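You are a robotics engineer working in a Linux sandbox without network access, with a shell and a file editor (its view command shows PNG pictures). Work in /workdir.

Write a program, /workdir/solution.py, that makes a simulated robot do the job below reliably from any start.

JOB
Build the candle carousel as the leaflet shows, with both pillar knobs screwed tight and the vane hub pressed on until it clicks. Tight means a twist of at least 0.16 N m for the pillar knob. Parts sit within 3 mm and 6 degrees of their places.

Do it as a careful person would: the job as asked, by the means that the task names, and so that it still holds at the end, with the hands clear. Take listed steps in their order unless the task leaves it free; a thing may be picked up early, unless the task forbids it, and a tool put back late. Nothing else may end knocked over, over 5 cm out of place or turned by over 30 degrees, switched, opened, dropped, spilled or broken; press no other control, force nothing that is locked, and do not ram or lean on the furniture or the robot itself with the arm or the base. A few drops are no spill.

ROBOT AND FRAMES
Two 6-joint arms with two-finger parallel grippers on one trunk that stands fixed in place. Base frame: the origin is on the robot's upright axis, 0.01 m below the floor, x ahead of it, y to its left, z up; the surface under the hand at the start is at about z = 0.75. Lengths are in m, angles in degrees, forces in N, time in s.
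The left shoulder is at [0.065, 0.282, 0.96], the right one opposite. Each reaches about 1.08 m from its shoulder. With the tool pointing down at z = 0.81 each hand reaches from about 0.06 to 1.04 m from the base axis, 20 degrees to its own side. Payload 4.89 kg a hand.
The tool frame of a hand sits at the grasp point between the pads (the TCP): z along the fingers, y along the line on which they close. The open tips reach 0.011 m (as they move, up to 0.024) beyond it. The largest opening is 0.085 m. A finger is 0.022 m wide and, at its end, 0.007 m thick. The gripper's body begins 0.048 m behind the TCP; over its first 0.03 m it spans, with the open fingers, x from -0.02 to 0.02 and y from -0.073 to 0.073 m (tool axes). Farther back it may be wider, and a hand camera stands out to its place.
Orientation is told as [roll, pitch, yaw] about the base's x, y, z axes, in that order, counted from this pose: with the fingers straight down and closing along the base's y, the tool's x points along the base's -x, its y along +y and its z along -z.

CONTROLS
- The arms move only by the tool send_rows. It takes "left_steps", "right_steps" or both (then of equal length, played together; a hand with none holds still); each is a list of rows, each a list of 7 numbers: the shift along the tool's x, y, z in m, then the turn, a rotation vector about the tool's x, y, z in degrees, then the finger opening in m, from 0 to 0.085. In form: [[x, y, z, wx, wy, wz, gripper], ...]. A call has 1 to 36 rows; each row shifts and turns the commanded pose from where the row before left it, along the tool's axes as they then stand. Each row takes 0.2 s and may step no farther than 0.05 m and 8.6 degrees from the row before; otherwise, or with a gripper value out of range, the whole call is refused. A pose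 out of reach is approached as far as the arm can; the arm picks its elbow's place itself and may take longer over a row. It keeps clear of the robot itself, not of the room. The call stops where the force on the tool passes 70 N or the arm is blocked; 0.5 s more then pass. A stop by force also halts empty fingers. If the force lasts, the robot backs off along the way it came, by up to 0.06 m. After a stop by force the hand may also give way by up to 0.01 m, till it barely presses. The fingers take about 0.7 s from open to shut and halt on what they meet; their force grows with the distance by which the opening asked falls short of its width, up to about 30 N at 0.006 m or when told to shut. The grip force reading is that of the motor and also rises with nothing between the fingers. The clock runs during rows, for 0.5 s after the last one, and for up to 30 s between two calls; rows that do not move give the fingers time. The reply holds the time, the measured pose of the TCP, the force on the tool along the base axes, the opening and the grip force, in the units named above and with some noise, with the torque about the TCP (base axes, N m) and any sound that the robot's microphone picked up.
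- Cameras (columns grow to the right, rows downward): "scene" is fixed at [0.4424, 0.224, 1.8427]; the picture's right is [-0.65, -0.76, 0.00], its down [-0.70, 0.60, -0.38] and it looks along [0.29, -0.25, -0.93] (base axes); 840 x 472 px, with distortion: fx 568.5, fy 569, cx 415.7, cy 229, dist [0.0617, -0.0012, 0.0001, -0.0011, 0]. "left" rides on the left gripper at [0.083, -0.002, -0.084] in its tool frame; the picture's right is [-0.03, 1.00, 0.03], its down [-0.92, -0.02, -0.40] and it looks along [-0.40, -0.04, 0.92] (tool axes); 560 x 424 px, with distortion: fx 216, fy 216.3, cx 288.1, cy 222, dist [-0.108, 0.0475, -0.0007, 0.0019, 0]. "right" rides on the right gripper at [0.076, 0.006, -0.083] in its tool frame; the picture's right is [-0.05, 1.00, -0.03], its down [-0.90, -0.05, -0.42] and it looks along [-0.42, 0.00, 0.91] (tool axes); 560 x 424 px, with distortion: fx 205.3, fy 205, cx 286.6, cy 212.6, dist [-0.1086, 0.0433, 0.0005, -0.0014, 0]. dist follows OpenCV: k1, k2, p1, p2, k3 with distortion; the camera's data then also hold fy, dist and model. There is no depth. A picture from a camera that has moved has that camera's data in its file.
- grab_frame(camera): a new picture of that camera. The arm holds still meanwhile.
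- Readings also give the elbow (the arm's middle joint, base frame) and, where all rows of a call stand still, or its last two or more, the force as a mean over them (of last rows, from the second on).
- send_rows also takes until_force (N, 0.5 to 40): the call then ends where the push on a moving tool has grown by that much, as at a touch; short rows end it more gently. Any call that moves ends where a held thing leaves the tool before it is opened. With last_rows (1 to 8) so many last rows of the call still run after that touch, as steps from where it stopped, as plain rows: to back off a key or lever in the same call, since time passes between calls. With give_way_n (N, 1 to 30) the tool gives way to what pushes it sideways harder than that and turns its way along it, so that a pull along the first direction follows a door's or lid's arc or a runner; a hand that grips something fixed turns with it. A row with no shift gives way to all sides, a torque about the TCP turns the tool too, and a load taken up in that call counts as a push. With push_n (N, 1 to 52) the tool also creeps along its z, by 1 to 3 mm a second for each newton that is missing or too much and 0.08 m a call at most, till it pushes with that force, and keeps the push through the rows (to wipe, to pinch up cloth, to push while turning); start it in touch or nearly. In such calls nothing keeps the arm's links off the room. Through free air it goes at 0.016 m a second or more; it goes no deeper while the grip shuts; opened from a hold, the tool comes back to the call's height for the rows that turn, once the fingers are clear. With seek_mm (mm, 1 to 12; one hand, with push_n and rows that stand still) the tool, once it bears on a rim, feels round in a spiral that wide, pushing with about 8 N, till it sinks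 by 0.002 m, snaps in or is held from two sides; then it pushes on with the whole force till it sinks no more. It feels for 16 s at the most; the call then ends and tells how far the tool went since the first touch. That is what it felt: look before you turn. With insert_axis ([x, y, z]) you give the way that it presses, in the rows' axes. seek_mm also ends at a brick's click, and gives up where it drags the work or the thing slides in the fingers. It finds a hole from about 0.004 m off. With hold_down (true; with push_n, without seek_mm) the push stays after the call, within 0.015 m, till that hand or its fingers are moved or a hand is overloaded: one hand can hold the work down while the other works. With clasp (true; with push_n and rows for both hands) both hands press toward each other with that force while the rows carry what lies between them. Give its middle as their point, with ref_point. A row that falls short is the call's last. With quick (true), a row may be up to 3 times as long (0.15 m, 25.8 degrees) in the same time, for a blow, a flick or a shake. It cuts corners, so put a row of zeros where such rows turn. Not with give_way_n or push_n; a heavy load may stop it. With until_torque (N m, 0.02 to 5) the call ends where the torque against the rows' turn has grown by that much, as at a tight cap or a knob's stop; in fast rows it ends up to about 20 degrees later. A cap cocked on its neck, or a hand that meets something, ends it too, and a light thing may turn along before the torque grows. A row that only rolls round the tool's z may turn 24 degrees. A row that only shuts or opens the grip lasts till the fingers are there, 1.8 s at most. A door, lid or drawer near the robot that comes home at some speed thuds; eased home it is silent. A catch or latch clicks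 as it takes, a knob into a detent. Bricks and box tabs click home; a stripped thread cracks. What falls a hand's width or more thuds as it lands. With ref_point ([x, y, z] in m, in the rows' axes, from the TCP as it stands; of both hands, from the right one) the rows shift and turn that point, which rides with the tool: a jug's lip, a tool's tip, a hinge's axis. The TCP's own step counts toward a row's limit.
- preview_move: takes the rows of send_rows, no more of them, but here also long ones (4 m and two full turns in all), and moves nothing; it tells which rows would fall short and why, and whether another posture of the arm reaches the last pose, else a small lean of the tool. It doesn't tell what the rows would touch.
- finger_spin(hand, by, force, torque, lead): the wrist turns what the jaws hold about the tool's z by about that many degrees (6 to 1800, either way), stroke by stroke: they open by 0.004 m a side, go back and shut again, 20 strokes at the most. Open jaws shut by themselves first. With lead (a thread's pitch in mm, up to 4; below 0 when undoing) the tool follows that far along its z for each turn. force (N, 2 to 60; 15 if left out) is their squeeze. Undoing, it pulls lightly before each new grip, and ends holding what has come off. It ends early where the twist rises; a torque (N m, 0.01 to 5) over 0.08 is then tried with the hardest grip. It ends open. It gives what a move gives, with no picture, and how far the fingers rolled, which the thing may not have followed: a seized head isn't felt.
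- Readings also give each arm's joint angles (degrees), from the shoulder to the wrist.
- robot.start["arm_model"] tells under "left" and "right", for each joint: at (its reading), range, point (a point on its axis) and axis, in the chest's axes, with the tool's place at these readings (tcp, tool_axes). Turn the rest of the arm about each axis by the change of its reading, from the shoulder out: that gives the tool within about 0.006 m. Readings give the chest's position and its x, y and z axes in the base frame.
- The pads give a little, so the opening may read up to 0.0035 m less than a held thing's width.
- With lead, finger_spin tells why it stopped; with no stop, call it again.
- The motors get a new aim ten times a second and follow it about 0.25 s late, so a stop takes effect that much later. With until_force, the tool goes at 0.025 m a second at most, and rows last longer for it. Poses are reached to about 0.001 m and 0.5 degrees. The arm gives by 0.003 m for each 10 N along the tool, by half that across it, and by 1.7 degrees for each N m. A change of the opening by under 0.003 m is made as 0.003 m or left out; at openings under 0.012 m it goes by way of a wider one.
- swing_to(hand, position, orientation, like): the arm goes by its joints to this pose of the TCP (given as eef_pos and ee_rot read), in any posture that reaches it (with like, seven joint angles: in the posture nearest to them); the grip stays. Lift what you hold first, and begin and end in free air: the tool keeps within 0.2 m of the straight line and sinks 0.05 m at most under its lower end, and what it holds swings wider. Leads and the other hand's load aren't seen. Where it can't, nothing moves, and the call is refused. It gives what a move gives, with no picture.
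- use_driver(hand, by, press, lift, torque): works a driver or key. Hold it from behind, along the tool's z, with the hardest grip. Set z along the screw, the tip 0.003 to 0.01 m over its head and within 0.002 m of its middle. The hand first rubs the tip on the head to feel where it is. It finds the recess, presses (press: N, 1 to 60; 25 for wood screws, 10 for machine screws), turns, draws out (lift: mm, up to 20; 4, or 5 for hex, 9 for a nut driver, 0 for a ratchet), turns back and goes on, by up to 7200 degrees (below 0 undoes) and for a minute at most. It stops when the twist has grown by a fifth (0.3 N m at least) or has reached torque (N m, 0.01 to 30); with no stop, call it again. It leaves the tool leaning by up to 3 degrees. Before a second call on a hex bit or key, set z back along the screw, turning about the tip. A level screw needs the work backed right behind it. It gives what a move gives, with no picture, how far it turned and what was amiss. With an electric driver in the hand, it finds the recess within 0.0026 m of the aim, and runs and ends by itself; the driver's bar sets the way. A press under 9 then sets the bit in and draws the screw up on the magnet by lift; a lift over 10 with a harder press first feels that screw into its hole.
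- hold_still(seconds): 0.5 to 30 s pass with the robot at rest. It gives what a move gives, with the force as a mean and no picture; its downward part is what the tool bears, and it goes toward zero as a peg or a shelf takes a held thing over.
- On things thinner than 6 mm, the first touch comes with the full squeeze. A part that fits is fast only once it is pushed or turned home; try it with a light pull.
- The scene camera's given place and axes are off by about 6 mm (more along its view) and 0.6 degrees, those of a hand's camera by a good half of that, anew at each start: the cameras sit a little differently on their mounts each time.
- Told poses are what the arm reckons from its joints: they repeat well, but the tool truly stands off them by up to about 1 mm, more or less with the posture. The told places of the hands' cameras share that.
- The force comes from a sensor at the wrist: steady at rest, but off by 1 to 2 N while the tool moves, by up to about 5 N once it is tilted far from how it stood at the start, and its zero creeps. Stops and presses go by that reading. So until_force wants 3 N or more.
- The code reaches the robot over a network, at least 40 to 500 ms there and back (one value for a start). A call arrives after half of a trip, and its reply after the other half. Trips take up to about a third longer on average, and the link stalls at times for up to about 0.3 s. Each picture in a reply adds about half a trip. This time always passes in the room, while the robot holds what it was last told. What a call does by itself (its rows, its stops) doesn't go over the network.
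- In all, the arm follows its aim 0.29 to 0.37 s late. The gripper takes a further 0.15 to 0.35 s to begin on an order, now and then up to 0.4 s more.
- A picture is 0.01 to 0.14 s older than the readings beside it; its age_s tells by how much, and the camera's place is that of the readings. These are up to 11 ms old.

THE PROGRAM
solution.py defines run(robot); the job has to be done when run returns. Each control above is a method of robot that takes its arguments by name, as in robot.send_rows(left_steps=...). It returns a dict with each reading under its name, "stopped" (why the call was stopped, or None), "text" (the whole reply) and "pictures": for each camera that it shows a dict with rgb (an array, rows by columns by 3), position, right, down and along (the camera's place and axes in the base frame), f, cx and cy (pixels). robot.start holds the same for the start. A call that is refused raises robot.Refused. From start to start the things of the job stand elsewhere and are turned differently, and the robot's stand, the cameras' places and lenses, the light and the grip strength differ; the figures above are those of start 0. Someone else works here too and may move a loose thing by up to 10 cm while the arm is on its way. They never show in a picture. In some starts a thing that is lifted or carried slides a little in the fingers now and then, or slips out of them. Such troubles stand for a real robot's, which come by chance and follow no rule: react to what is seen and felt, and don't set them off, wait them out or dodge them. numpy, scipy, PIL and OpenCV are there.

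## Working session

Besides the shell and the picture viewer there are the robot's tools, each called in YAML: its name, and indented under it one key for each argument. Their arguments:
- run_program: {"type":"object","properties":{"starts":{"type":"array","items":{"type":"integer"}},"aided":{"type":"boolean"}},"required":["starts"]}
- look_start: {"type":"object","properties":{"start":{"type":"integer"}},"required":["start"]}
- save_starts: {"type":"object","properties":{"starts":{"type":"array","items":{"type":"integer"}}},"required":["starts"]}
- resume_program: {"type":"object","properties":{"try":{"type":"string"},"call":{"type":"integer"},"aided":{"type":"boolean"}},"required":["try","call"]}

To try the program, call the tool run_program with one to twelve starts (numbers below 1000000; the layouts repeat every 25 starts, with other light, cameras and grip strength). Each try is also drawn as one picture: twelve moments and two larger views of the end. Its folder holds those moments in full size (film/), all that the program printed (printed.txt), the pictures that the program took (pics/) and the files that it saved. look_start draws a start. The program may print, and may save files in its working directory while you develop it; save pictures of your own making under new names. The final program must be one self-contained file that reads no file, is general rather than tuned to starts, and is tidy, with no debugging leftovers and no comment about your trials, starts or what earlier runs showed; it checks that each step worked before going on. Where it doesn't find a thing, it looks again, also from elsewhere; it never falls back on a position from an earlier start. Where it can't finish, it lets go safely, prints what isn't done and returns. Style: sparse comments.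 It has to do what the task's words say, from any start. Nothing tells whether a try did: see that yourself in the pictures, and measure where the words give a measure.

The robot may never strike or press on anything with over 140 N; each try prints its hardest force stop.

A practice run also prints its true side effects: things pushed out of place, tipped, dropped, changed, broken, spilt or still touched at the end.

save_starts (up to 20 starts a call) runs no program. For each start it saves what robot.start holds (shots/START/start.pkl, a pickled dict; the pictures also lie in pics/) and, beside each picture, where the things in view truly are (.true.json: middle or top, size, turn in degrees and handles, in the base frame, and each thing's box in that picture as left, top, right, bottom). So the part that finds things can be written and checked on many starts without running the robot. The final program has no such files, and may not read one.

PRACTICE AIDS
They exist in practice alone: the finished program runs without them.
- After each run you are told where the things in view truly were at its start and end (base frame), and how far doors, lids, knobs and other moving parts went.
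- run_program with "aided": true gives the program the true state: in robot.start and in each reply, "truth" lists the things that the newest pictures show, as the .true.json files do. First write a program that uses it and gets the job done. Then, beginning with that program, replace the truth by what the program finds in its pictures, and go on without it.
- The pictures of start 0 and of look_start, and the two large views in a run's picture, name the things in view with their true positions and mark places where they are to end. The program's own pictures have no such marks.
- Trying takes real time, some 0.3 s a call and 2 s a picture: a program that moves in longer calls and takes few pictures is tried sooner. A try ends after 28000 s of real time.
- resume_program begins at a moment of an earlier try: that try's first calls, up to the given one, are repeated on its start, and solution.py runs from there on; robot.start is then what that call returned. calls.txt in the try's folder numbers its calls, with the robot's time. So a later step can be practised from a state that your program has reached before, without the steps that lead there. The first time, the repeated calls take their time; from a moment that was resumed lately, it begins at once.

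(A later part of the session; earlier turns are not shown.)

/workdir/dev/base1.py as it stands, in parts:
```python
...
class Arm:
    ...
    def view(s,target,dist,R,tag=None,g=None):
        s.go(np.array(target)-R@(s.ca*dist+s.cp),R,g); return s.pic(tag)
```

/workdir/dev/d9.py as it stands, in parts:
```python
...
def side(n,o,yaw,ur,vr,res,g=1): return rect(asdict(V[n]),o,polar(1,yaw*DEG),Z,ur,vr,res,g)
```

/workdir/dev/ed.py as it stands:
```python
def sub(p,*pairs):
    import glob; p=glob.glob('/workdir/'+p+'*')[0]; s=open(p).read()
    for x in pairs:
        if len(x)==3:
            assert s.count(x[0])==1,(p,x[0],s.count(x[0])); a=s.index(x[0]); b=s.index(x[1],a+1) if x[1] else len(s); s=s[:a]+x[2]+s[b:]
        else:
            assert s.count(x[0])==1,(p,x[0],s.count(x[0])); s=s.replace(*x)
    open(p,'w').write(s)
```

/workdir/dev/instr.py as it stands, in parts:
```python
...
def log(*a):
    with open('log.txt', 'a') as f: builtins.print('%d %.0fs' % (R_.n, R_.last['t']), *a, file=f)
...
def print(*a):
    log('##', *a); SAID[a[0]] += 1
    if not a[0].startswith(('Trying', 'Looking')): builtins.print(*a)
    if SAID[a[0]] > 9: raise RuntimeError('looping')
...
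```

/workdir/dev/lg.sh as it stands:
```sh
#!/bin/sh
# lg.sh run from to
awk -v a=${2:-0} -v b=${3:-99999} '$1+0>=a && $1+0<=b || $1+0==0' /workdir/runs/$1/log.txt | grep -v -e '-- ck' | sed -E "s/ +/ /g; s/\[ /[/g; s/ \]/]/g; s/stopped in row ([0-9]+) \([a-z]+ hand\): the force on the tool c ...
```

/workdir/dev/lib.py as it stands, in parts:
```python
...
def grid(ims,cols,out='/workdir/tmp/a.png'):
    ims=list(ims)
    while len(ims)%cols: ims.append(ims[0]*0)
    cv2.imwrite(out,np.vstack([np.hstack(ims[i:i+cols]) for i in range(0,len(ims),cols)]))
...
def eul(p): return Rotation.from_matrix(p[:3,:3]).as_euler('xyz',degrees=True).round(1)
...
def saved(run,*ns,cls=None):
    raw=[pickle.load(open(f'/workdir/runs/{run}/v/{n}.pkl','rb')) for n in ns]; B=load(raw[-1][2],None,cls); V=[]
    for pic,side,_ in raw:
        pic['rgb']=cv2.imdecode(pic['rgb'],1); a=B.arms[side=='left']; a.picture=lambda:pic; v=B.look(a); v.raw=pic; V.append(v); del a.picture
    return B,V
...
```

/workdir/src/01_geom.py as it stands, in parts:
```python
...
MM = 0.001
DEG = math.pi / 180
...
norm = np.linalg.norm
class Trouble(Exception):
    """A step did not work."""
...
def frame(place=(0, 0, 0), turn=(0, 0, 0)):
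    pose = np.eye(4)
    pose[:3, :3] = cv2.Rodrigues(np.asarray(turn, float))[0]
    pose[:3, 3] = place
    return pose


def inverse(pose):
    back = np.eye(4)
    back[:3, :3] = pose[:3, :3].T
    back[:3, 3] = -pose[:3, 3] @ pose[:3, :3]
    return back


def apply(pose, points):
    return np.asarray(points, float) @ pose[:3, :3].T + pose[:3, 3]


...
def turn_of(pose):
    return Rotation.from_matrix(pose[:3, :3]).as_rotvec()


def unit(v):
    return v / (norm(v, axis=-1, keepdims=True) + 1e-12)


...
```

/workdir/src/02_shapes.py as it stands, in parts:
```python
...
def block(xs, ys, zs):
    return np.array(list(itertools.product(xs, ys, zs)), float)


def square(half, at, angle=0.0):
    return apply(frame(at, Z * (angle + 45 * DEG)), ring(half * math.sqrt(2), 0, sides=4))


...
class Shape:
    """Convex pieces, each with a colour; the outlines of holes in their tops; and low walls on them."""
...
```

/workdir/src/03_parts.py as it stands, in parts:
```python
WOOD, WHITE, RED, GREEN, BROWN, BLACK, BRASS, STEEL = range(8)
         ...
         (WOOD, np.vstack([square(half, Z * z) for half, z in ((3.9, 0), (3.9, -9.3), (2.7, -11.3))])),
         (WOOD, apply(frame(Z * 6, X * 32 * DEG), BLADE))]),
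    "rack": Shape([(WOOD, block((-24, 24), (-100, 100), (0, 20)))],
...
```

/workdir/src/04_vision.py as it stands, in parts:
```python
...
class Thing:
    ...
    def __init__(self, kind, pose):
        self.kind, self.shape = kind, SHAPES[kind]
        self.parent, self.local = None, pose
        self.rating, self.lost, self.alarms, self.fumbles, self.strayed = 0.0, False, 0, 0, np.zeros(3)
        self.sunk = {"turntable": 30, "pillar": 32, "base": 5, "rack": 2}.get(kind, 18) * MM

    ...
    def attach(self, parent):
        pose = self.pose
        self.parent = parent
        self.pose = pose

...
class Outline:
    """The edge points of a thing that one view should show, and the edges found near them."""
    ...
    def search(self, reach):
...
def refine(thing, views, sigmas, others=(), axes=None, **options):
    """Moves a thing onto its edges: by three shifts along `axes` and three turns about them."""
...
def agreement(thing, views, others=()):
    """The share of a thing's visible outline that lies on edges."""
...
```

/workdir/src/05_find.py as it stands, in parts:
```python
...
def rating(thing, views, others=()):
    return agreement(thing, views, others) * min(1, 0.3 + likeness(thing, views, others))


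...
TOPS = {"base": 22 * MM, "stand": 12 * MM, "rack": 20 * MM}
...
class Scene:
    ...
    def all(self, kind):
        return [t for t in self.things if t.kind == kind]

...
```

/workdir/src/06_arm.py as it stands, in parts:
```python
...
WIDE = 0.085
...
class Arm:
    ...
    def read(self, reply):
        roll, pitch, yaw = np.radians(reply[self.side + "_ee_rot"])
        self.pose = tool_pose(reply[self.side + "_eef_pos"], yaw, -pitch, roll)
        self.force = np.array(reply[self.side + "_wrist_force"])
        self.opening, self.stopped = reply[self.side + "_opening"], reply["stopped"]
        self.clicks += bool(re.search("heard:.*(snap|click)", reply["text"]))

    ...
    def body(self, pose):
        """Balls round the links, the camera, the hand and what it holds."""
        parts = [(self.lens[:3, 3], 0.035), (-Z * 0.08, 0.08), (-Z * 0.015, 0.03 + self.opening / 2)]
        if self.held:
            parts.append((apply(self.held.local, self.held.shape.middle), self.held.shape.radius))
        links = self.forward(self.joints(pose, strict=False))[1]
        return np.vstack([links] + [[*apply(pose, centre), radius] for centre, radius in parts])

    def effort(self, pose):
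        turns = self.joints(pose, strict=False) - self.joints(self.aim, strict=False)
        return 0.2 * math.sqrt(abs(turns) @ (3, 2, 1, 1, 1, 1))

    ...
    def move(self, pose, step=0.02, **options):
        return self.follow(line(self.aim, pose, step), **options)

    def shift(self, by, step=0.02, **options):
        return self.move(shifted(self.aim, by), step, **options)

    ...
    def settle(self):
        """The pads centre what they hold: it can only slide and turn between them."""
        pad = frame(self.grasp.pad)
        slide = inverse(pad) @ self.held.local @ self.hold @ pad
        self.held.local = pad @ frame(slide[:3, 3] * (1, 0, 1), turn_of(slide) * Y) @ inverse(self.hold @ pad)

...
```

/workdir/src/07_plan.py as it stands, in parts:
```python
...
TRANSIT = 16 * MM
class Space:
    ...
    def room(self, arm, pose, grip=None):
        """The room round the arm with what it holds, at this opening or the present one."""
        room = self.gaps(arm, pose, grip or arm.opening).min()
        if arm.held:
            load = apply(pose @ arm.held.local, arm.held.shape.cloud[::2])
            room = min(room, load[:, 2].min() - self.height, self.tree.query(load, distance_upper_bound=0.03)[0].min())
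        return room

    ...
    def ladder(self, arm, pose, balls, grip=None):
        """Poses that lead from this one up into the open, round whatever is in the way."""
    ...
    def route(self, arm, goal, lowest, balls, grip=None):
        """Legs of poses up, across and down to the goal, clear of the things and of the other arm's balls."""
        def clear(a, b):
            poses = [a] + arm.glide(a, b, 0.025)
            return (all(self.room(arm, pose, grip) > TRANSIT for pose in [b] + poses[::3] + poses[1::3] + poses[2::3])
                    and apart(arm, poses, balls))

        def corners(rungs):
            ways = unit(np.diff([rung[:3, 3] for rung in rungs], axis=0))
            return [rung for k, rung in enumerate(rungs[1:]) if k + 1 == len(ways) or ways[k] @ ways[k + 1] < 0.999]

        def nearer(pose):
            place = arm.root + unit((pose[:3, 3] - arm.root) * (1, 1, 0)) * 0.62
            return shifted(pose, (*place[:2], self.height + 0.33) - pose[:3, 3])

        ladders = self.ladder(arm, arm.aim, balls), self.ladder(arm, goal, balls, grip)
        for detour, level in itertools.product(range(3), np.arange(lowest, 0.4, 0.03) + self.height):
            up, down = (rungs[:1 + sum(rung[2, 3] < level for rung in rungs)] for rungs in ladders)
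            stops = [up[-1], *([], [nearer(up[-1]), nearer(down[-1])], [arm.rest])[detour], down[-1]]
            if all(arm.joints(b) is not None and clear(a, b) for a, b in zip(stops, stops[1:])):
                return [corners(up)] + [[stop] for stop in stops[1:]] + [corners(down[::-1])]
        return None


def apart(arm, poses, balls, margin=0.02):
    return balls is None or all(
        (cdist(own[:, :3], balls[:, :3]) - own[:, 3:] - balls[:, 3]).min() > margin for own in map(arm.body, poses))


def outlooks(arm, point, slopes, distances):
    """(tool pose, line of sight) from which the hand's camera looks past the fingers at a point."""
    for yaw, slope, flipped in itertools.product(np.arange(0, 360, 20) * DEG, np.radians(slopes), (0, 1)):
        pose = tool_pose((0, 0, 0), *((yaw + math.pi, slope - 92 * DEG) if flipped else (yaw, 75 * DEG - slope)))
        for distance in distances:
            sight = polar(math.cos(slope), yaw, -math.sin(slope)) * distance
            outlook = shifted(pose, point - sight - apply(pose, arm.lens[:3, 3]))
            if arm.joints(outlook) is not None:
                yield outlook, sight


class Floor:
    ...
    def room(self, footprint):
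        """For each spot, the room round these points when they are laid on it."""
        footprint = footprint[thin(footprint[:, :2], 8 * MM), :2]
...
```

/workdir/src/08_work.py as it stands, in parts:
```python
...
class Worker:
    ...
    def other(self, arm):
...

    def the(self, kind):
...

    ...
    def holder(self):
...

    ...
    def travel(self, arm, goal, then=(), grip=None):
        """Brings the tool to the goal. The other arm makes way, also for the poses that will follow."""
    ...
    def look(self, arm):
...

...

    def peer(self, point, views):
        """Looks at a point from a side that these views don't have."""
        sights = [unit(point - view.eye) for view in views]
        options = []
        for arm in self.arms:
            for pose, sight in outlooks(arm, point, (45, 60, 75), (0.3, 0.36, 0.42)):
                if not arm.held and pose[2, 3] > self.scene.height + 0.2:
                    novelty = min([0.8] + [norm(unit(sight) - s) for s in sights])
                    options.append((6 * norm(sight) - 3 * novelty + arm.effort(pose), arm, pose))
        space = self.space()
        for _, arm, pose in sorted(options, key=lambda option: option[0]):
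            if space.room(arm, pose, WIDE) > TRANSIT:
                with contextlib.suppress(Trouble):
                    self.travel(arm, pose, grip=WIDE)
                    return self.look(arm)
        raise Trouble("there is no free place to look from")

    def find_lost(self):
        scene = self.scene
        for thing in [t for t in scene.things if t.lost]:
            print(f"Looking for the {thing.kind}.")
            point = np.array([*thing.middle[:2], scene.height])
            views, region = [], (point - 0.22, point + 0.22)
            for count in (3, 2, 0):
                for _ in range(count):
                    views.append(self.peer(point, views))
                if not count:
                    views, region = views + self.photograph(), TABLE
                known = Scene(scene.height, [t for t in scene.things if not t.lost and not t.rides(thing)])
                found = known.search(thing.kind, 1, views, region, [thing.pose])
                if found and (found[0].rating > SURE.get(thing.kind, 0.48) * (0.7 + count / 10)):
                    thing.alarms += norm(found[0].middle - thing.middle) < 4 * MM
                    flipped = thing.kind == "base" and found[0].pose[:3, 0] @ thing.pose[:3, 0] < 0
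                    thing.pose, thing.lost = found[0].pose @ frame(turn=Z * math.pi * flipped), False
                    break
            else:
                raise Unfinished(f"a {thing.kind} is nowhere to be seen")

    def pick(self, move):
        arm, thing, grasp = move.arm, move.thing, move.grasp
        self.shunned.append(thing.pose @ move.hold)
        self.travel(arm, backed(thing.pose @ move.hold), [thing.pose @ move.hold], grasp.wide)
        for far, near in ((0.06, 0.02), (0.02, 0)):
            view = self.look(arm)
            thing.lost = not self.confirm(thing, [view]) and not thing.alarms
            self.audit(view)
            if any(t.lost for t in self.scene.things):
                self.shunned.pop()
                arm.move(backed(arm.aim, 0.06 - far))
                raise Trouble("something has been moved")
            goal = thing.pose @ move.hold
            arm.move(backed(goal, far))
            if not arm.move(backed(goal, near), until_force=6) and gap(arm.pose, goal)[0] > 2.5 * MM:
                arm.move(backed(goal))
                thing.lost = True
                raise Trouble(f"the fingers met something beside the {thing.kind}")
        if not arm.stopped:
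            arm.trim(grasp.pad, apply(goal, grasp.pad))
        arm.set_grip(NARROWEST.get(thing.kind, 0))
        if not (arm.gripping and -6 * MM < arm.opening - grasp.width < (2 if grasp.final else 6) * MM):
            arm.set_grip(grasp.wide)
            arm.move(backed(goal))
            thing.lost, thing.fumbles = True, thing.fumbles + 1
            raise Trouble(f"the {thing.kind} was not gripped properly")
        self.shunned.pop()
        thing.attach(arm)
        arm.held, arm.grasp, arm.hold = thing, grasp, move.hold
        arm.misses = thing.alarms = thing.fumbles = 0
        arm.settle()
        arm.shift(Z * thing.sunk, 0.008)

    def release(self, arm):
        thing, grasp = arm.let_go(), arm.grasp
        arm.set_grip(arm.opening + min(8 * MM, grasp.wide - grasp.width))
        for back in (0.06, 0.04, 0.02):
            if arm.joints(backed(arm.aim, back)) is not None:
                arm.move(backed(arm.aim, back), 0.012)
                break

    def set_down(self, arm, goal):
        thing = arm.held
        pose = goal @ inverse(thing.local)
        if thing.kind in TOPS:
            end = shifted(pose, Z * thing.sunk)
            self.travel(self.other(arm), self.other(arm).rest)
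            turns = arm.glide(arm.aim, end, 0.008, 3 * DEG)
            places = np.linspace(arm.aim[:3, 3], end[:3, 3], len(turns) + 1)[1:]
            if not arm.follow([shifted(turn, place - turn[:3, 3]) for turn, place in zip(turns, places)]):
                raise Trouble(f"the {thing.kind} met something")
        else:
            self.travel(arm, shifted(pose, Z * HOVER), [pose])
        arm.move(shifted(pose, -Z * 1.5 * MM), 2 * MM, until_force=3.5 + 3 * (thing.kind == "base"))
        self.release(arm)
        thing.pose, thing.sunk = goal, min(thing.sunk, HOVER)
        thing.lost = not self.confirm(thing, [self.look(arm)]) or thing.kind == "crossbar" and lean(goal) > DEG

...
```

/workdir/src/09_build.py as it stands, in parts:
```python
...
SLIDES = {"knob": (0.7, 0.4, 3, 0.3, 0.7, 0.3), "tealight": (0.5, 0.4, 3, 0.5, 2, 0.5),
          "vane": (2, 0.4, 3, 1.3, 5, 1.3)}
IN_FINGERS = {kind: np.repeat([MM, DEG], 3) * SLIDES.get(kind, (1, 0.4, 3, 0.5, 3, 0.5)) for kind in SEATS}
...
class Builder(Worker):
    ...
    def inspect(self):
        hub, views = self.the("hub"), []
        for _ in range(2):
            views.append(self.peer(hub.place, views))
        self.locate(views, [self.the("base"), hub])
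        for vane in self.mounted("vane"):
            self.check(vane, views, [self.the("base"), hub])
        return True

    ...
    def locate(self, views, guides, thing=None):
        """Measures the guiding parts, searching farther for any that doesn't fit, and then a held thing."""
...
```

```bash
cd /workdir && f() { echo "== $1"; sh dev/lg.sh $1 $2 $3 | grep -v -e trim -e confirm | cut -c1-235; }; f 044_start119 372 390; f 044_start109 328 346; f 044_start115 372 390; f 044_start113 722 742; f 044_start111 590 632
```

```text
== 044_start119
377 opening 20.7 force 32.9
378 MOUNT pillar tool [0 35.2 -72.5]
385 ## Trying again: the left arm did not arrive.
385 MOUNT pillar tool [0 35.2 -42.5]
390 m2 base .70 d[.7 -.4 0] err[.5 -.3 -.3] | pillar .65 d[.8 .8 1] r[.4 .2 .3] err[.8 .6 .5] tilt .4/0
== 044_start109
334 opening 22.7 force 32.6
335 MOUNT snowman tool [2.6 -25.9 37.4]
340 m2 base .76 d[-.5 -.7 0] err[-.1 -.4 1.4] | turntable .62 d[0 0 0] r[1.7 -.4 -42.6] err[-.3 -.4 1.3] tilt 2.3/3 | snowman .59 d[.8 -.1 -.7] r[-.1 1.5 0] err[.1 -.5 1] tilt 2.4/3
341 ## Trying again: the snowman could not be lined up.
341 MOUNT snowman tool [2.4 -26.9 25.2]
346 m2 base .77 d[.3 -.1 0] err[.1 -.5 1.4] | turntable .69 d[0 0 0] r[2.3 .3 -2.6] err[.2 -.4 1.3] tilt 2.3/3 | snowman .60 d[-.3 -.8 .4] r[.1 -.1 0] err[.5 -.1 1.1] tilt 2.2/3
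== 044_start115
373 opening 19.6 force 31.7
374 MOUNT pillar tool [0 -35.2 -41.4]
381 m2 base .77 d[.2 -.1 0] err[.7 -.4 .2] | pillar .53 d[15.4 .6 3.8] r[-.1 1.9 .1] 
384 m2 base .79 d[-.1 .1 0] err[.5 -.3 .2] | pillar .70 d[20.2 -.5 -.3] r[.1 11.1 -.1] err[1.2 -.6 .1] tilt 11.5/10
385 ## Trying again: the pillar could not be lined up.
385 MOUNT pillar tool [-.1 -48.1 3.6]
== 044_start113
727 opening 12.0 force 34.2
728 MOUNT vane tool [.1 11 120.4]
733 send r {} F [4.7 -6.4 -10.3] g85.3 z886.0 
735 m2 base .70 d[-.3 .3 0] err[-.4 -1.1 -.1] | hub .81 d[.8 .4 .1] r[.6 0 .2] - | vane .73 d[-.1 0 1.4] r[2 1 1.9] err[.5 .1 -.9] tilt 2.2/1
736 ## Trying again: the vane could not be lined up.
736 SET vane [653.9 -74.9 746.6]
740 release at [653.2 -75 11.3] F [-2.6 -1.7 -1.5] g12.0 33.6
== 044_start111
591 m2 base .80 d[-.2 -.2 0] err[.4 .5 -1.2] | hub .78 d[0 0 .3] r[-.1 .1 0] - | vane .77 d[.3 .6 -.4] r[-4.8 -.5 1.7] err[.4 .7 -.7] tilt 5.2/2
594 m2 base .80 d[0 0 0] err[.4 .5 -1.2] | hub .75 d[-.1 -.1 .2] r[-.2 .1 .1] - | vane .78 d[-.7 0 -.6] r[0 -.9 .3] err[0 .1 .1] tilt 1.4/4
599 send l {uf4.5} F [-.8 -.8 .9] g11.8 z965.1 STOP5
604 m2 base .80 d[-.2 .1 0] err[.3 .6 -1.2] | hub .76 d[-.2 -.1 0] r[0 -.1 .1] - | vane .78 d[.4 -.1 .4] r[.3 .5 -.1] err[.3 1 -.4] tilt .3/4
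609 send l {uf4.5} F [.2 -.9 .4] g11.8 z956.5 STOP11
610 send l {uf7 gw2} F [-.5 -.7 .9] g11.8 z956.1 STOP5
611 send l {uf7 gw2} F [-.3 -1 .4] g11.8 z955.1 STOP4
615 m2 base .79 d[.2 0 0] err[.5 .7 -1.2] | hub .75 d[.1 0 .1] r[0 .2 0] - | vane .79 d[-.6 .2 -.7] r[0 -.6 0] err[.2 .6 .4] tilt 1.8/4
620 send l {uf4.5} F [.3 -1 .3] g11.8 z957.0 STOP10
621 send l {uf7 gw2} F [-.1 -1.1 .6] g11.8 z956.2 STOP5
622 send l {uf7 gw2} F [-.7 -.8 .8] g11.8 z955.7 STOP5
626 m2 base .79 d[-.1 0 0] err[.4 .6 -1.2] | hub .77 d[.2 0 0] r[0 -.1 .5] - | vane .79 d[.3 0 .9] r[0 .6 .1] err[-.1 .6 .1] tilt .4/4
628 send l {uf4.5} F [-.9 -1 1.2] g11.8 z964.6 STOP6
630 ## Trying again: the vane does not go in.
630 MOUNT vane tool [-6.3 -24.3 12.4]
```

```bash
cd /workdir && cat > dev/vroll.py <<'E'
import glob,re,sys,numpy as np
for f in sorted(glob.glob('/workdir/runs/*/log.txt')):
    if not any(a in f for a in sys.argv[1:]): continue
    out=[];first=False;last=None
    for l in open(f):
        if 'MOUNT vane' in l: first=True
        m=re.search(r'\| vane ([\d.]+) d\[([^\]]*)\] r\[([^\]]*)\] err\[([^\]]*)\] tilt ([\d.]+)/(\d+)',l)
        if m and first:
            r=np.array(m[3].split(),float); out.append(f'{r[0]:.1f},{r[2]:.1f}({m[6]})'); first=False
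    print(f.split('/')[-2],' '.join(out))
E
python3 dev/vroll.py 039 044; sed -n 378,386p runs/044_start119/calls.txt; cat dev/tb.py
```

```text
039_start100 2.0,-0.1(1) -0.3,0.5(1) 0.6,-0.0(2) 1.0,-0.1(1) -1.0,0.4(1) 3.1,1.8(3)
039_start102 -1.3,0.4(4) 1.3,0.9(0) -2.2,1.7(3) -2.0,0.1(2) 1.9,-0.1(3) -1.5,1.0(3)
039_start105 -1.1,1.6(3) 0.0,1.1(0) 0.1,-0.0(1) 1.8,0.5(2) 1.6,-0.6(1) -3.4,1.1(1)
039_start106 -0.8,1.5(1) 0.2,-0.5(2) 3.6,-0.7(3) -2.0,-0.3(3) -2.1,-0.5(2) 0.5,-0.5(2)
039_start108 -1.6,0.2(1) 0.0,-0.2(1) 2.1,0.9(2) 1.1,-0.3(3) 2.1,1.3(0) 0.1,-0.3(2)
039_start118 
044_start109 -0.2,0.9(1) 2.2,0.1(1) 0.1,-0.1(3) -2.8,0.8(3) -0.5,0.9(1) 2.7,-0.1(3)
044_start111 -4.8,1.7(2) 3.5,-0.6(5) -2.4,-0.2(5) -1.8,0.4(2) 0.7,-0.3(3) 1.5,0.3(2) -0.2,0.4(1)
044_start113 0.1,-0.1(2) 0.2,-0.2(2) -2.0,0.8(4) -0.2,0.3(3) 1.2,1.0(1) 1.1,0.0(1) 2.0,1.9(1) -1.4,1.5(2) 1.6,-0.7(1)
044_start115 -1.1,0.9(2) 2.4,0.5(3) 0.7,-0.6(0) 1.5,1.7(1) 0.4,0.5(2) -0.9,-0.3(1)
044_start117 
044_start119 1.6,0.0(2) -1.0,1.0(1) -1.9,-0.3(3) 0.6,3.8(0) 0.7,-0.6(4) 1.0,0.3(1)
378 602.8 s send_rows
379 604.9 s send_rows
380 609.5 s send_rows
381 610.6 s send_rows
382 613.0 s send_rows
383 617.8 s send_rows
384 619.1 s send_rows
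385 620.5 s send_rows
386 626.6 s send_rows
exec(open('/workdir/dev/lib.py').read())
import multiprocessing as mp
def truths(V): return [x for v in V for x in (v.raw['truth'].get('things', []) if isinstance(v.raw['truth'], dict) else v.raw['truth'])]
def err(t,T):
    c=[x for x in T if x['name'].endswith(TN.get(t.kind,t.kind))]; mid=apply(t.pose,Z*.078) if t.kind=='base' else t.middle
    if not c: return None
    x=min(c,key=lambda x:norm(mid-x['centre'])); e=(mid-x['centre'])/MM
    return None if norm(e)>25 else (e,x['tilt'])
def one(run):
    ns=sorted(int(f.split('/')[-1][:-4]) for f in glob.glob(f'/workdir/runs/{run}/v/*.pkl')); out=[]; last=0; local=None
    for l in open(f'/workdir/runs/{run}/log.txt'):
        if 'PICK' in l: local=None
        if ' m2 ' not in l or int(l.split()[0])==last: continue
        n=last=int(l.split()[0]); B,V=saved(run,*ns[ns.index(n)-1:ns.index(n)+1]); a=B.holder()
        if not a: continue
        t=a.held; G=[B.the(k) for k in ['base',*GUIDES.get(t.kind,[])]]
        if local is not None: t.local=local
        before=t.local; t0=time.process_time()
        try: B.locate(V,G,t)
        except Trouble: continue
        local=t.local; T=truths(V); e,eb=err(t,T),err(G[0],T); pad=frame(a.grasp.pad); ch=inverse(pad)@t.local@a.hold@pad
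        out.append((run[-3:],n,t.kind,agreement(t,V,B.scene.things),None if not(e and eb) else e[0]-eb[0],lean(t.pose)/DEG-(e[1] if e else np.nan),(a.pose[:3,:3]@ch[:3,3]/MM).round(1),round(turn_of(ch)[1]/DEG,1),time.process_time()-t0))
    return out
if __name__=='__main__':
    runs=[r.split('/')[-1] for p in sys.argv[1:] for r in sorted(glob.glob('/workdir/runs/'+p+'*'))]
    O=sum(mp.get_context('fork').Pool(2).map(one,runs),[])
    for k in LEAFLET:
        o=[x for x in O if x[2]==k]; E=np.array([x[4] for x in o if x[4] is not None]).reshape(-1,3); xy=norm(E[:,:2],axis=1); r=np.array([x[7] for x in o])
        print(f'{k:9} n{len(o)} score {np.mean([x[3] for x in o]):.3f} rot rms {r.std():.1f} max {abs(r).max():.1f} cpu {np.mean([x[8] for x in o]):.2f}', f'xy mean {xy.mean():.2f} max {xy.max():.1f} z {E[:,2].mean():.1f}+-{E[:,2].std():.1f} tilt {np.nanmean([abs(x[5]) for x in o]):.1f}' if len(E) else '')
    for x in O:
        if x[3]<.5 or norm(x[6])>2.8 or abs(x[7])>7 or x[4] is not None and norm(x[4][:2])>2: print(*x[:3],'%.2f'%x[3],None if x[4] is None else x[4].round(1),'%.1f'%x[5],*x[6:8])
```

```bash
cd /workdir/dev && sed -e "s/        if not a: continue/        if not a or a.held.kind!=os.environ['K']: continue/" -e "s/^import multiprocessing as mp/import multiprocessing as mp\nexec(os.environ.get('X',''))/" -e "s/for k in LEAFLET:/for k in [os.environ['K']]:/" -e "s/if ' m2 ' not in l or/if ' m2 ' not in l or os.environ['K'] not in l or/" -e "s/    for x in O:/    for x in O*int(os.environ.get('V',0)):/" tb.py > tbk.py; for s in "1.3,5,1.3" "0.3,5,0.3" "0.05,5,0.05" "0.05,2,0.05"; do echo $s; K=vane X="IN_FINGERS['vane']=np.repeat([MM,DEG],3)*(2,.4,3,$s)" timeout 140 python3 tbk.py 044_start109 044_start111 044_start113 044_start119 039_start105 039_start106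; done
```

```text
1.3,5,1.3
vane      n82 score 0.723 rot rms 1.1 max 3.6 cpu 0.66 xy mean 0.92 max 7.1 z 0.3+-0.8 tilt 1.1
0.3,5,0.3
vane      n82 score 0.691 rot rms 1.0 max 3.1 cpu 0.64 xy mean 0.89 max 6.9 z 0.4+-0.7 tilt 1.0
0.05,5,0.05
vane      n82 score 0.679 rot rms 1.0 max 3.4 cpu 0.72 xy mean 0.91 max 6.9 z 0.4+-0.7 tilt 1.0
0.05,2,0.05
vane      n82 score 0.679 rot rms 1.0 max 3.3 cpu 0.71 xy mean 0.91 max 6.9 z 0.4+-0.7 tilt 1.0
```

```bash
cd /workdir/dev && cat > tv1.py <<'E'
exec(open('/workdir/dev/lib.py').read())
run=sys.argv[1]; ns=sorted(int(f.split('/')[-1][:-4]) for f in glob.glob(f'/workdir/runs/{run}/v/*.pkl')); ims=[]
for n in map(int,sys.argv[2:]):
    for s in (.05,1.3):
        IN_FINGERS['vane']=np.repeat([MM,DEG],3)*(2,.4,3,s,5,s)
        B,V=saved(run,*ns[ns.index(n)-1:ns.index(n)+1]); a=B.holder(); t=a.held; G=[B.the(k) for k in ['base','hub']]
        B.locate(V,G,t); print(n,s,agreement(t,V,B.scene.things),eul(t.pose),eul(G[1].pose))
        ims+=[ovl(v,[t,G[1]],B.scene.things,t,460) for v in V]
    T=V[0].raw['truth']; T=T.get('things') if isinstance(T,dict) else T
    print([x for x in T if x['name'].endswith('vane') and x['centre'][2]>.9][:1], t.middle)
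grid(ims,4)
E
python3 tv1.py 044_start111 591 615
```

```text
591 0.05 0.614093398978439 [ -0.    0.8 129.6] [-0.6 -0.4  9.5]
591 1.3 0.7664107533268507 [ -5.1   1.3 130. ] [-0.6 -0.4  9.4]
[{'name': 'vane', 'centre': [0.719, -0.002, 0.956], 'size': [0.103, 0.037, 0.029], 'yaw': 130.0, 'tilt': 2, 'foot_top_z': [0.94, 0.971]}] [ 0.7194 -0.0013  0.9553]
615 0.05 0.6234858771185282 [  4.8   2.3 129.7] [-0.8 -0.5  9.7]
615 1.3 0.7878773746719135 [ -0.1   1.8 129.7] [-0.9 -0.5  9.5]
[{'name': 'vane', 'centre': [0.719, -0.003, 0.943], 'size': [0.103, 0.037, 0.029], 'yaw': 130.0, 'tilt': 4, 'foot_top_z': [0.927, 0.96]}] [ 0.7192 -0.0024  0.9434]
```

View /workdir/tmp/a.png

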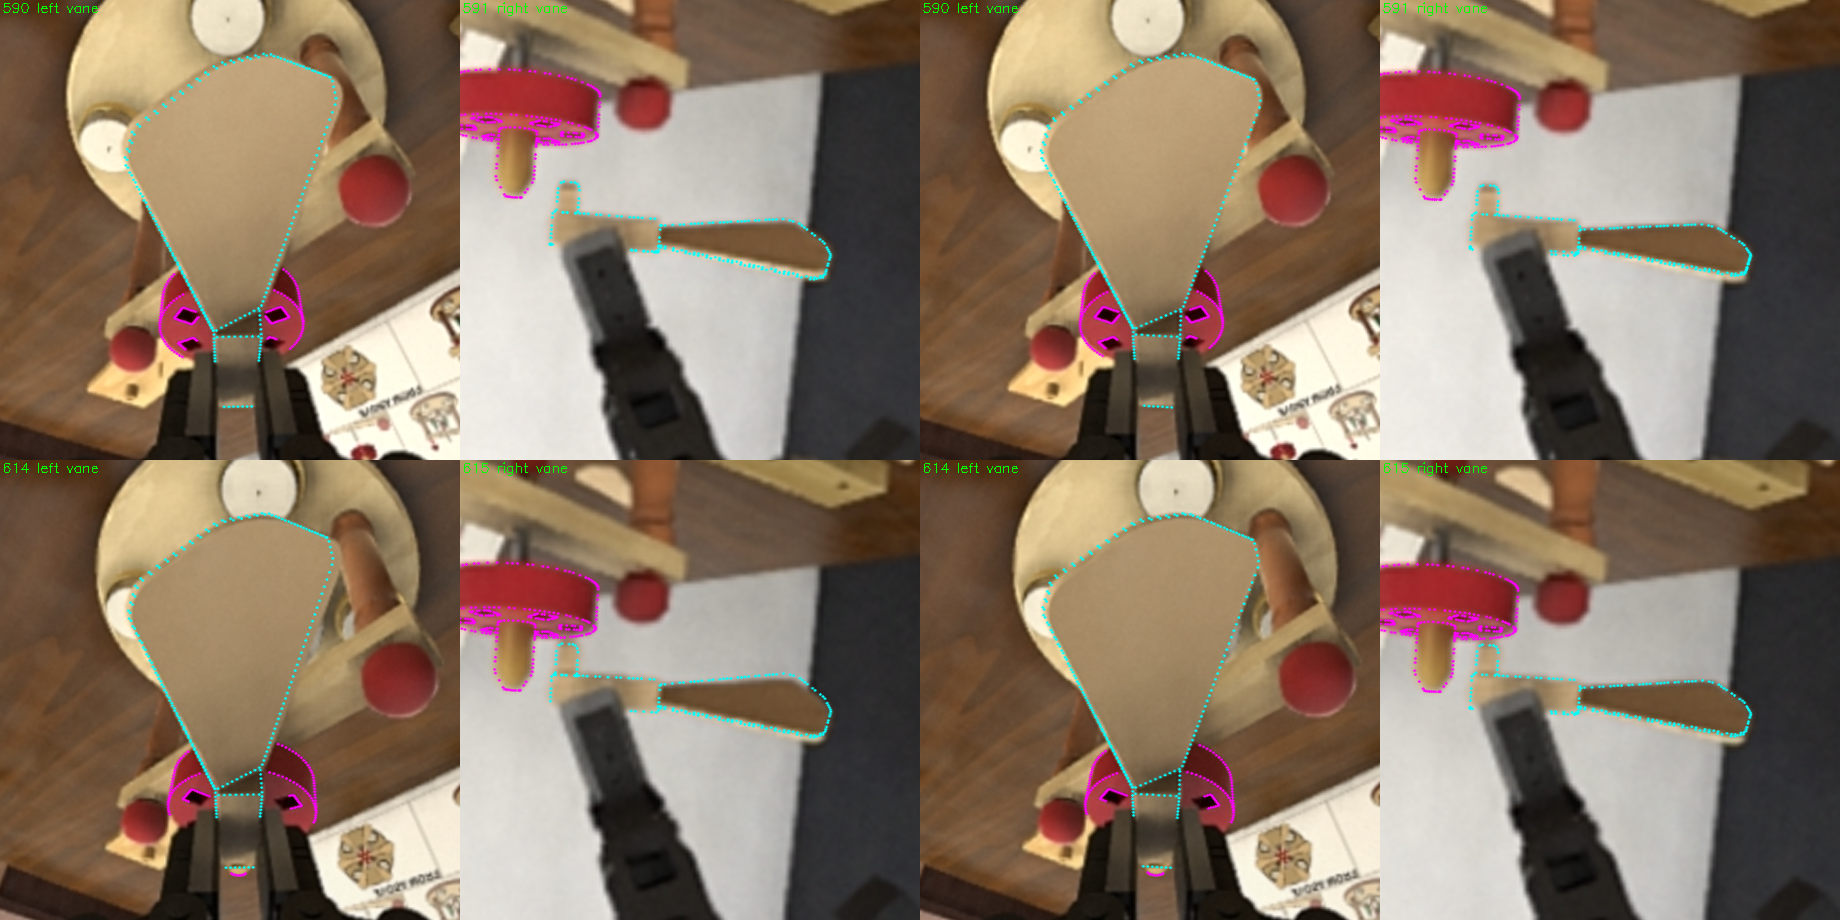

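```bash
cd /workdir/dev && cat > fitblade.py <<'E'
exec(open('/workdir/dev/lib.py').read())
import multiprocessing as mp
S=[]
for run in sorted(r.split('/')[-1] for p in('044','039') for r in glob.glob('/workdir/runs/'+p+'*')):
    ns=sorted(int(f.split('/')[-1][:-4]) for f in glob.glob(f'/workdir/runs/{run}/v/*.pkl')); first=False; k=0
    for l in open(f'/workdir/runs/{run}/log.txt'):
        if 'MOUNT vane' in l: first=True
        if first and ' m2 ' in l:
            first=False; k+=1
            if k%2: continue
            n=int(l.split()[0]); B,V=saved(run,*ns[ns.index(n)-1:ns.index(n)+1]); a=B.holder(); t=a.held
            IN_FINGERS['vane']=np.repeat([MM,DEG],3)*(2,.4,3,.1,5,.5)
            B.locate(V,[B.the('base'),B.the('hub')],t); S.append((B,V,a,t,t.local))
print(len(S))
P=dict(t=.9,ang=32,z=6,x0=34,h0=7.2,x1=86.6,h1=21.1,x2=91.4,h2=18.8,x3=97.7,h3=4.5,xa=-5.2,xb=34,w=5.9,top=11.8)
def shape(p):
    bl=np.vstack([block([x],(-h,h),(-p['t'],p['t'])) for x,h in ((p['x%d'%i],p['h%d'%i]) for i in range(4))])
    return Shape([(WOOD, block((p['xa'], p['xb']), (-p['w'], p['w']), (0, p['top']))),(WOOD, np.vstack([square(half, Z * z) for half, z in ((3.9, 0), (3.9, -9.3), (2.7, -11.3))])),(WOOD, apply(frame(Z*p['z'], X*p['ang']*DEG), bl))])
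def ev(p,roll=.1):
    sh=shape(p); r=[]; R=[]
    for B,V,a,t,loc in S:
        t.shape=sh; t.local=loc; r.append(refine(t,V,np.repeat([MM,DEG],3)*(2,.4,3,roll,5,.5),B.scene.things,t.pose,reaches=(3,2) if roll<1 else (3,2,2,2))); R.append(turn_of(inverse(loc)@t.local)[0]/DEG)
    return np.mean(r) if roll<1 else (np.mean(r),np.mean(R),np.std(R))
if __name__=='__main__':
    pool=mp.get_context('fork').Pool(2); print(ev(dict(P,t=.4)),ev(dict(P,t=.4),2))
    for rnd in range(3):
        for k in P:
            st={'t':.2,'ang':1,'w':.15,'top':.25}.get(k,.5)/(1+rnd/2); xs=P[k]+st*np.array([-1.5,-.5,.5,1.5]); ys=pool.map(ev,[dict(P,**{k:x}) for x in xs]); c=np.polyfit(xs,ys,2)
            P[k]=round(float(np.clip(-c[1]/2/c[0],xs[0],xs[-1]) if c[0]<0 else xs[np.argmax(ys)]),2)
        print(ev(P),ev(P,2),P,flush=True)
E
timeout 570 python3 fitblade.py
```

```text
31
0.685300158423016 (np.float64(0.7113379065605927), np.float64(-0.768540238187057), np.float64(1.2915849055734674))
0.6927261931381744 (np.float64(0.715148993876218), np.float64(-0.09848956918202134), np.float64(1.4438812370967764)) {'t': 0.6, 'ang': 30.53, 'z': 6.02, 'x0': 33.77, 'h0': 7.15, 'x1': 86.86, 'h1': 21.04, 'x2': 91.41, 'h2': 18.71, 'x3': 97.85, 'h3': 3.75, 'xa': -5.04, 'xb': 33.72, 'w': 5.95, 'top': 11.7}
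0.7039502617574492 (np.float64(0.7279656452603712), np.float64(0.10634237034307105), np.float64(1.3260658873126994)) {'t': 0.4, 'ang': 30.4, 'z': 5.99, 'x0': 33.27, 'h0': 7.12, 'x1': 86.48, 'h1': 20.99, 'x2': 91.66, 'h2': 18.77, 'x3': 98.06, 'h3': 3.92, 'xa': -5.03, 'xb': 33.84, 'w': 5.97, 'top': 11.71}
0.7104930504974889 (np.float64(0.7380853004784994), np.float64(0.07485172375440016), np.float64(1.3059501556666337)) {'t': 0.25, 'ang': 30.44, 'z': 5.65, 'x0': 33.65, 'h0': 7.14, 'x1': 86.5, 'h1': 20.9, 'x2': 91.69, 'h2': 18.84, 'x3': 98.09, 'h3': 4.29, 'xa': -4.93, 'xb': 34.01, 'w': 5.97, 'top': 11.62}
```

```bash
cd /workdir && cat > tmp/e.py <<'E'
import sys; sys.path.insert(0,'/workdir/dev')
from ed import sub
sub('src/03',("X * 32 * DEG","X * 30.5 * DEG"))
sub('src/07',
("""        ladders = self.ladder(arm, arm.aim, balls), self""","""        balls = balls - np.outer(np.maximum(0, 0.023 - distances(arm, arm.aim, balls)), (0, 0, 0, 1))
        ladders = self.ladder(arm, arm.aim, balls), self"""),
("def apart(","def outlooks(",'''def distances(arm, pose, balls):
    own = arm.body(pose)
    return (cdist(own[:, :3], balls[:, :3]) - own[:, 3:] - balls[:, 3]).min(0)


def apart(arm, poses, balls, margin=0.02):
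    return all(distances(arm, pose, balls).min() > margin for pose in poses)


'''))
sub('src/08',
("""        self.shunned.append(thing.pose @ move.hold)
""","""        if thing.kind in TOPS:
            self.travel(self.other(arm), self.other(arm).rest)
        self.shunned.append(thing.pose @ move.hold)
"""),
("""            self.travel(self.other(arm), self.other(arm).rest)
            turns""","""            turns"""),
("""        self.shunned.pop()
        thing.attach(arm)""","""    def release(""",'''        thing.attach(arm)
        arm.held, arm.grasp, arm.hold = thing, grasp, move.hold
        arm.misses = thing.alarms = thing.fumbles = thing.rejections = 0
        arm.settle()
        start = arm.aim
        if not arm.shift(Z * thing.sunk, 0.008, **{} if thing.kind in TOPS else {"until_force": 4}):
            arm.move(start, 2 * MM)
            self.release(arm)
            thing.lost = True
            raise Trouble(f"the {thing.kind} is stuck")
        self.shunned.pop()

'''),
("""    def peer(self, point, views):""","""    def find_lost(""",'''    def peer(self, point, views, count):
        """These views and more of a point, each from a new side."""
        if not count:
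            return views
        sights = [unit(point - view.eye) for view in views]
        options = []
        for arm in self.arms:
            for pose, sight in outlooks(arm, point, (45, 60, 75), (0.3, 0.36, 0.42)):
                if not arm.held and pose[2, 3] > self.scene.height + 0.2:
                    novelty = min([0.8] + [norm(unit(sight) - s) for s in sights])
                    options.append((6 * norm(sight) - 3 * novelty + arm.effort(pose), arm, pose))
        space = self.space()
        for _, arm, pose in sorted(options, key=lambda option: option[0]):
            if space.room(arm, pose, WIDE) > TRANSIT:
                with contextlib.suppress(Trouble):
                    self.travel(arm, pose, grip=WIDE)
                    break
        else:
            raise Trouble("there is no free place to look from")
        return self.peer(point, views + [self.look(arm)], count - 1)

'''),
("""                for _ in range(count):
                    views.append(self.peer(point, views))
""","""                views = self.peer(point, views, count)
"""))
sub('src/04',
("""        self.rating, self.lost, self.alarms, self.fumbles, self.strayed = 0.0, False, 0, 0, np.zeros(3)
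""","""        self.rating, self.lost, self.strayed = 0.0, False, np.zeros(3)
        self.alarms = self.fumbles = self.rejections = 0
"""))
sub('src/09',
('"vane": (2, 0.4, 3, 1.3, 5, 1.3)','"vane": (2, 0.4, 3, 0.4, 5, 0.8)'),
("""        hub, views = self.the("hub"), []
        for _ in range(2):
            views.append(self.peer(hub.place, views))
""","""        hub = self.the("hub")
        views = self.peer(hub.place, [], 2)
"""))
E
python3 tmp/e.py; cd dev; cat > tinsp.py <<'E'
exec(open('/workdir/dev/lib.py').read())
ims=[]
for run in sorted(r.split('/')[-1] for p in('044','039') for r in glob.glob('/workdir/runs/'+p+'*')):
    if 'is built' not in open(f'/workdir/runs/{run}/log.txt').read(): continue
    ns=sorted(int(f.split('/')[-1][:-4]) for f in glob.glob(f'/workdir/runs/{run}/v/*.pkl'))
    B,V=saved(run,*ns[-2:]); G=[B.the(k) for k in('base','hub','turntable')]; B.locate(V,G); T=B.scene.things
    print(run,' '.join(f'{t.kind[:3]} {rating(t,V,T):.2f}/{sum(len(Outline(t,v,T).points) for v in V)}' for t in T if t.kind in('turntable','tree','snowman','tealight','pillar','knob')))
    if run[-3:] in('113','109'): ims+=[ovl(v,[t for t in T if t.kind in('tree','snowman','turntable')],T,B.the('base'),420) for v in V]
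grid(ims,4)
E
python3 tinsp.py
```

```text
039_start100 tur 0.71/133 pil 0.49/112 pil 0.55/76 tea 0.52/7 tea 0.73/71 tea 0.71/63 tea 0.59/19 kno 0.70/44 kno 0.46/40 tre 0.00/4 tre 0.10/34 sno 0.09/48
039_start102 tur 0.67/161 pil 0.21/139 pil 0.55/59 tea 0.62/19 tea 0.65/93 tea 0.74/38 tea 0.62/83 kno 0.63/69 kno 0.69/26 tre 0.40/32 tre 0.46/52 sno 0.38/129
039_start105 tur 0.75/95 pil 0.43/92 pil 0.40/129 tea 0.72/84 tea 0.70/40 tea 0.63/81 tea 0.80/48 kno 0.68/56 kno 0.70/31 tre 0.58/21 tre 0.13/8 sno 0.61/125
039_start106 tur 0.68/243 pil 0.39/41 pil 0.26/149 tea 0.67/96 tea 0.76/27 tea 0.74/33 tea 0.72/19 kno 0.79/78 kno 0.77/31 tre 0.34/40 tre 0.57/77 sno 0.52/208
039_start108 tur 0.60/231 pil 0.40/105 pil 0.33/177 tea 0.84/118 tea 0.54/17 tea 0.00/1 tea 0.50/29 kno 0.68/81 kno 0.41/12 tre 0.37/70 tre 0.20/9 sno 0.49/281
044_start109 tur 0.65/54 pil 0.44/83 pil 0.07/19 tea 0.43/47 tea 0.65/58 tea 0.44/36 tea 0.54/30 kno 0.49/76 kno 0.43/41 tre 0.36/39 tre 0.00/0 sno 0.33/10
044_start111 tur 0.41/137 pil 0.21/36 pil 0.33/116 tea 0.82/45 tea 0.54/7 tea 0.74/51 tea 0.65/11 kno 0.70/62 kno 0.62/43 tre 0.13/83 tre 0.11/37 sno 0.45/92
044_start113 tur 0.69/132 pil 0.13/120 pil 0.28/90 tea 0.19/10 tea 0.21/58 tea 0.20/27 tea 0.23/75 kno 0.17/46 kno 0.13/41 tre 0.10/54 tre 0.00/0 sno 0.14/116
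044_start115 tur 0.59/133 pil 0.42/56 pil 0.18/35 tea 0.45/19 tea 0.76/64 tea 0.74/53 tea 0.55/33 kno 0.62/37 kno 0.28/27 tre 0.05/26 tre 0.00/0 sno 0.16/113
044_start119 tur 0.29/112 pil 0.38/54 pil 0.54/85 tea 0.83/40 tea 0.82/78 tea 0.51/20 tea 0.86/76 kno 0.68/56 kno 0.57/28 tre 0.00/0 tre 0.10/48 sno 0.14/67
```

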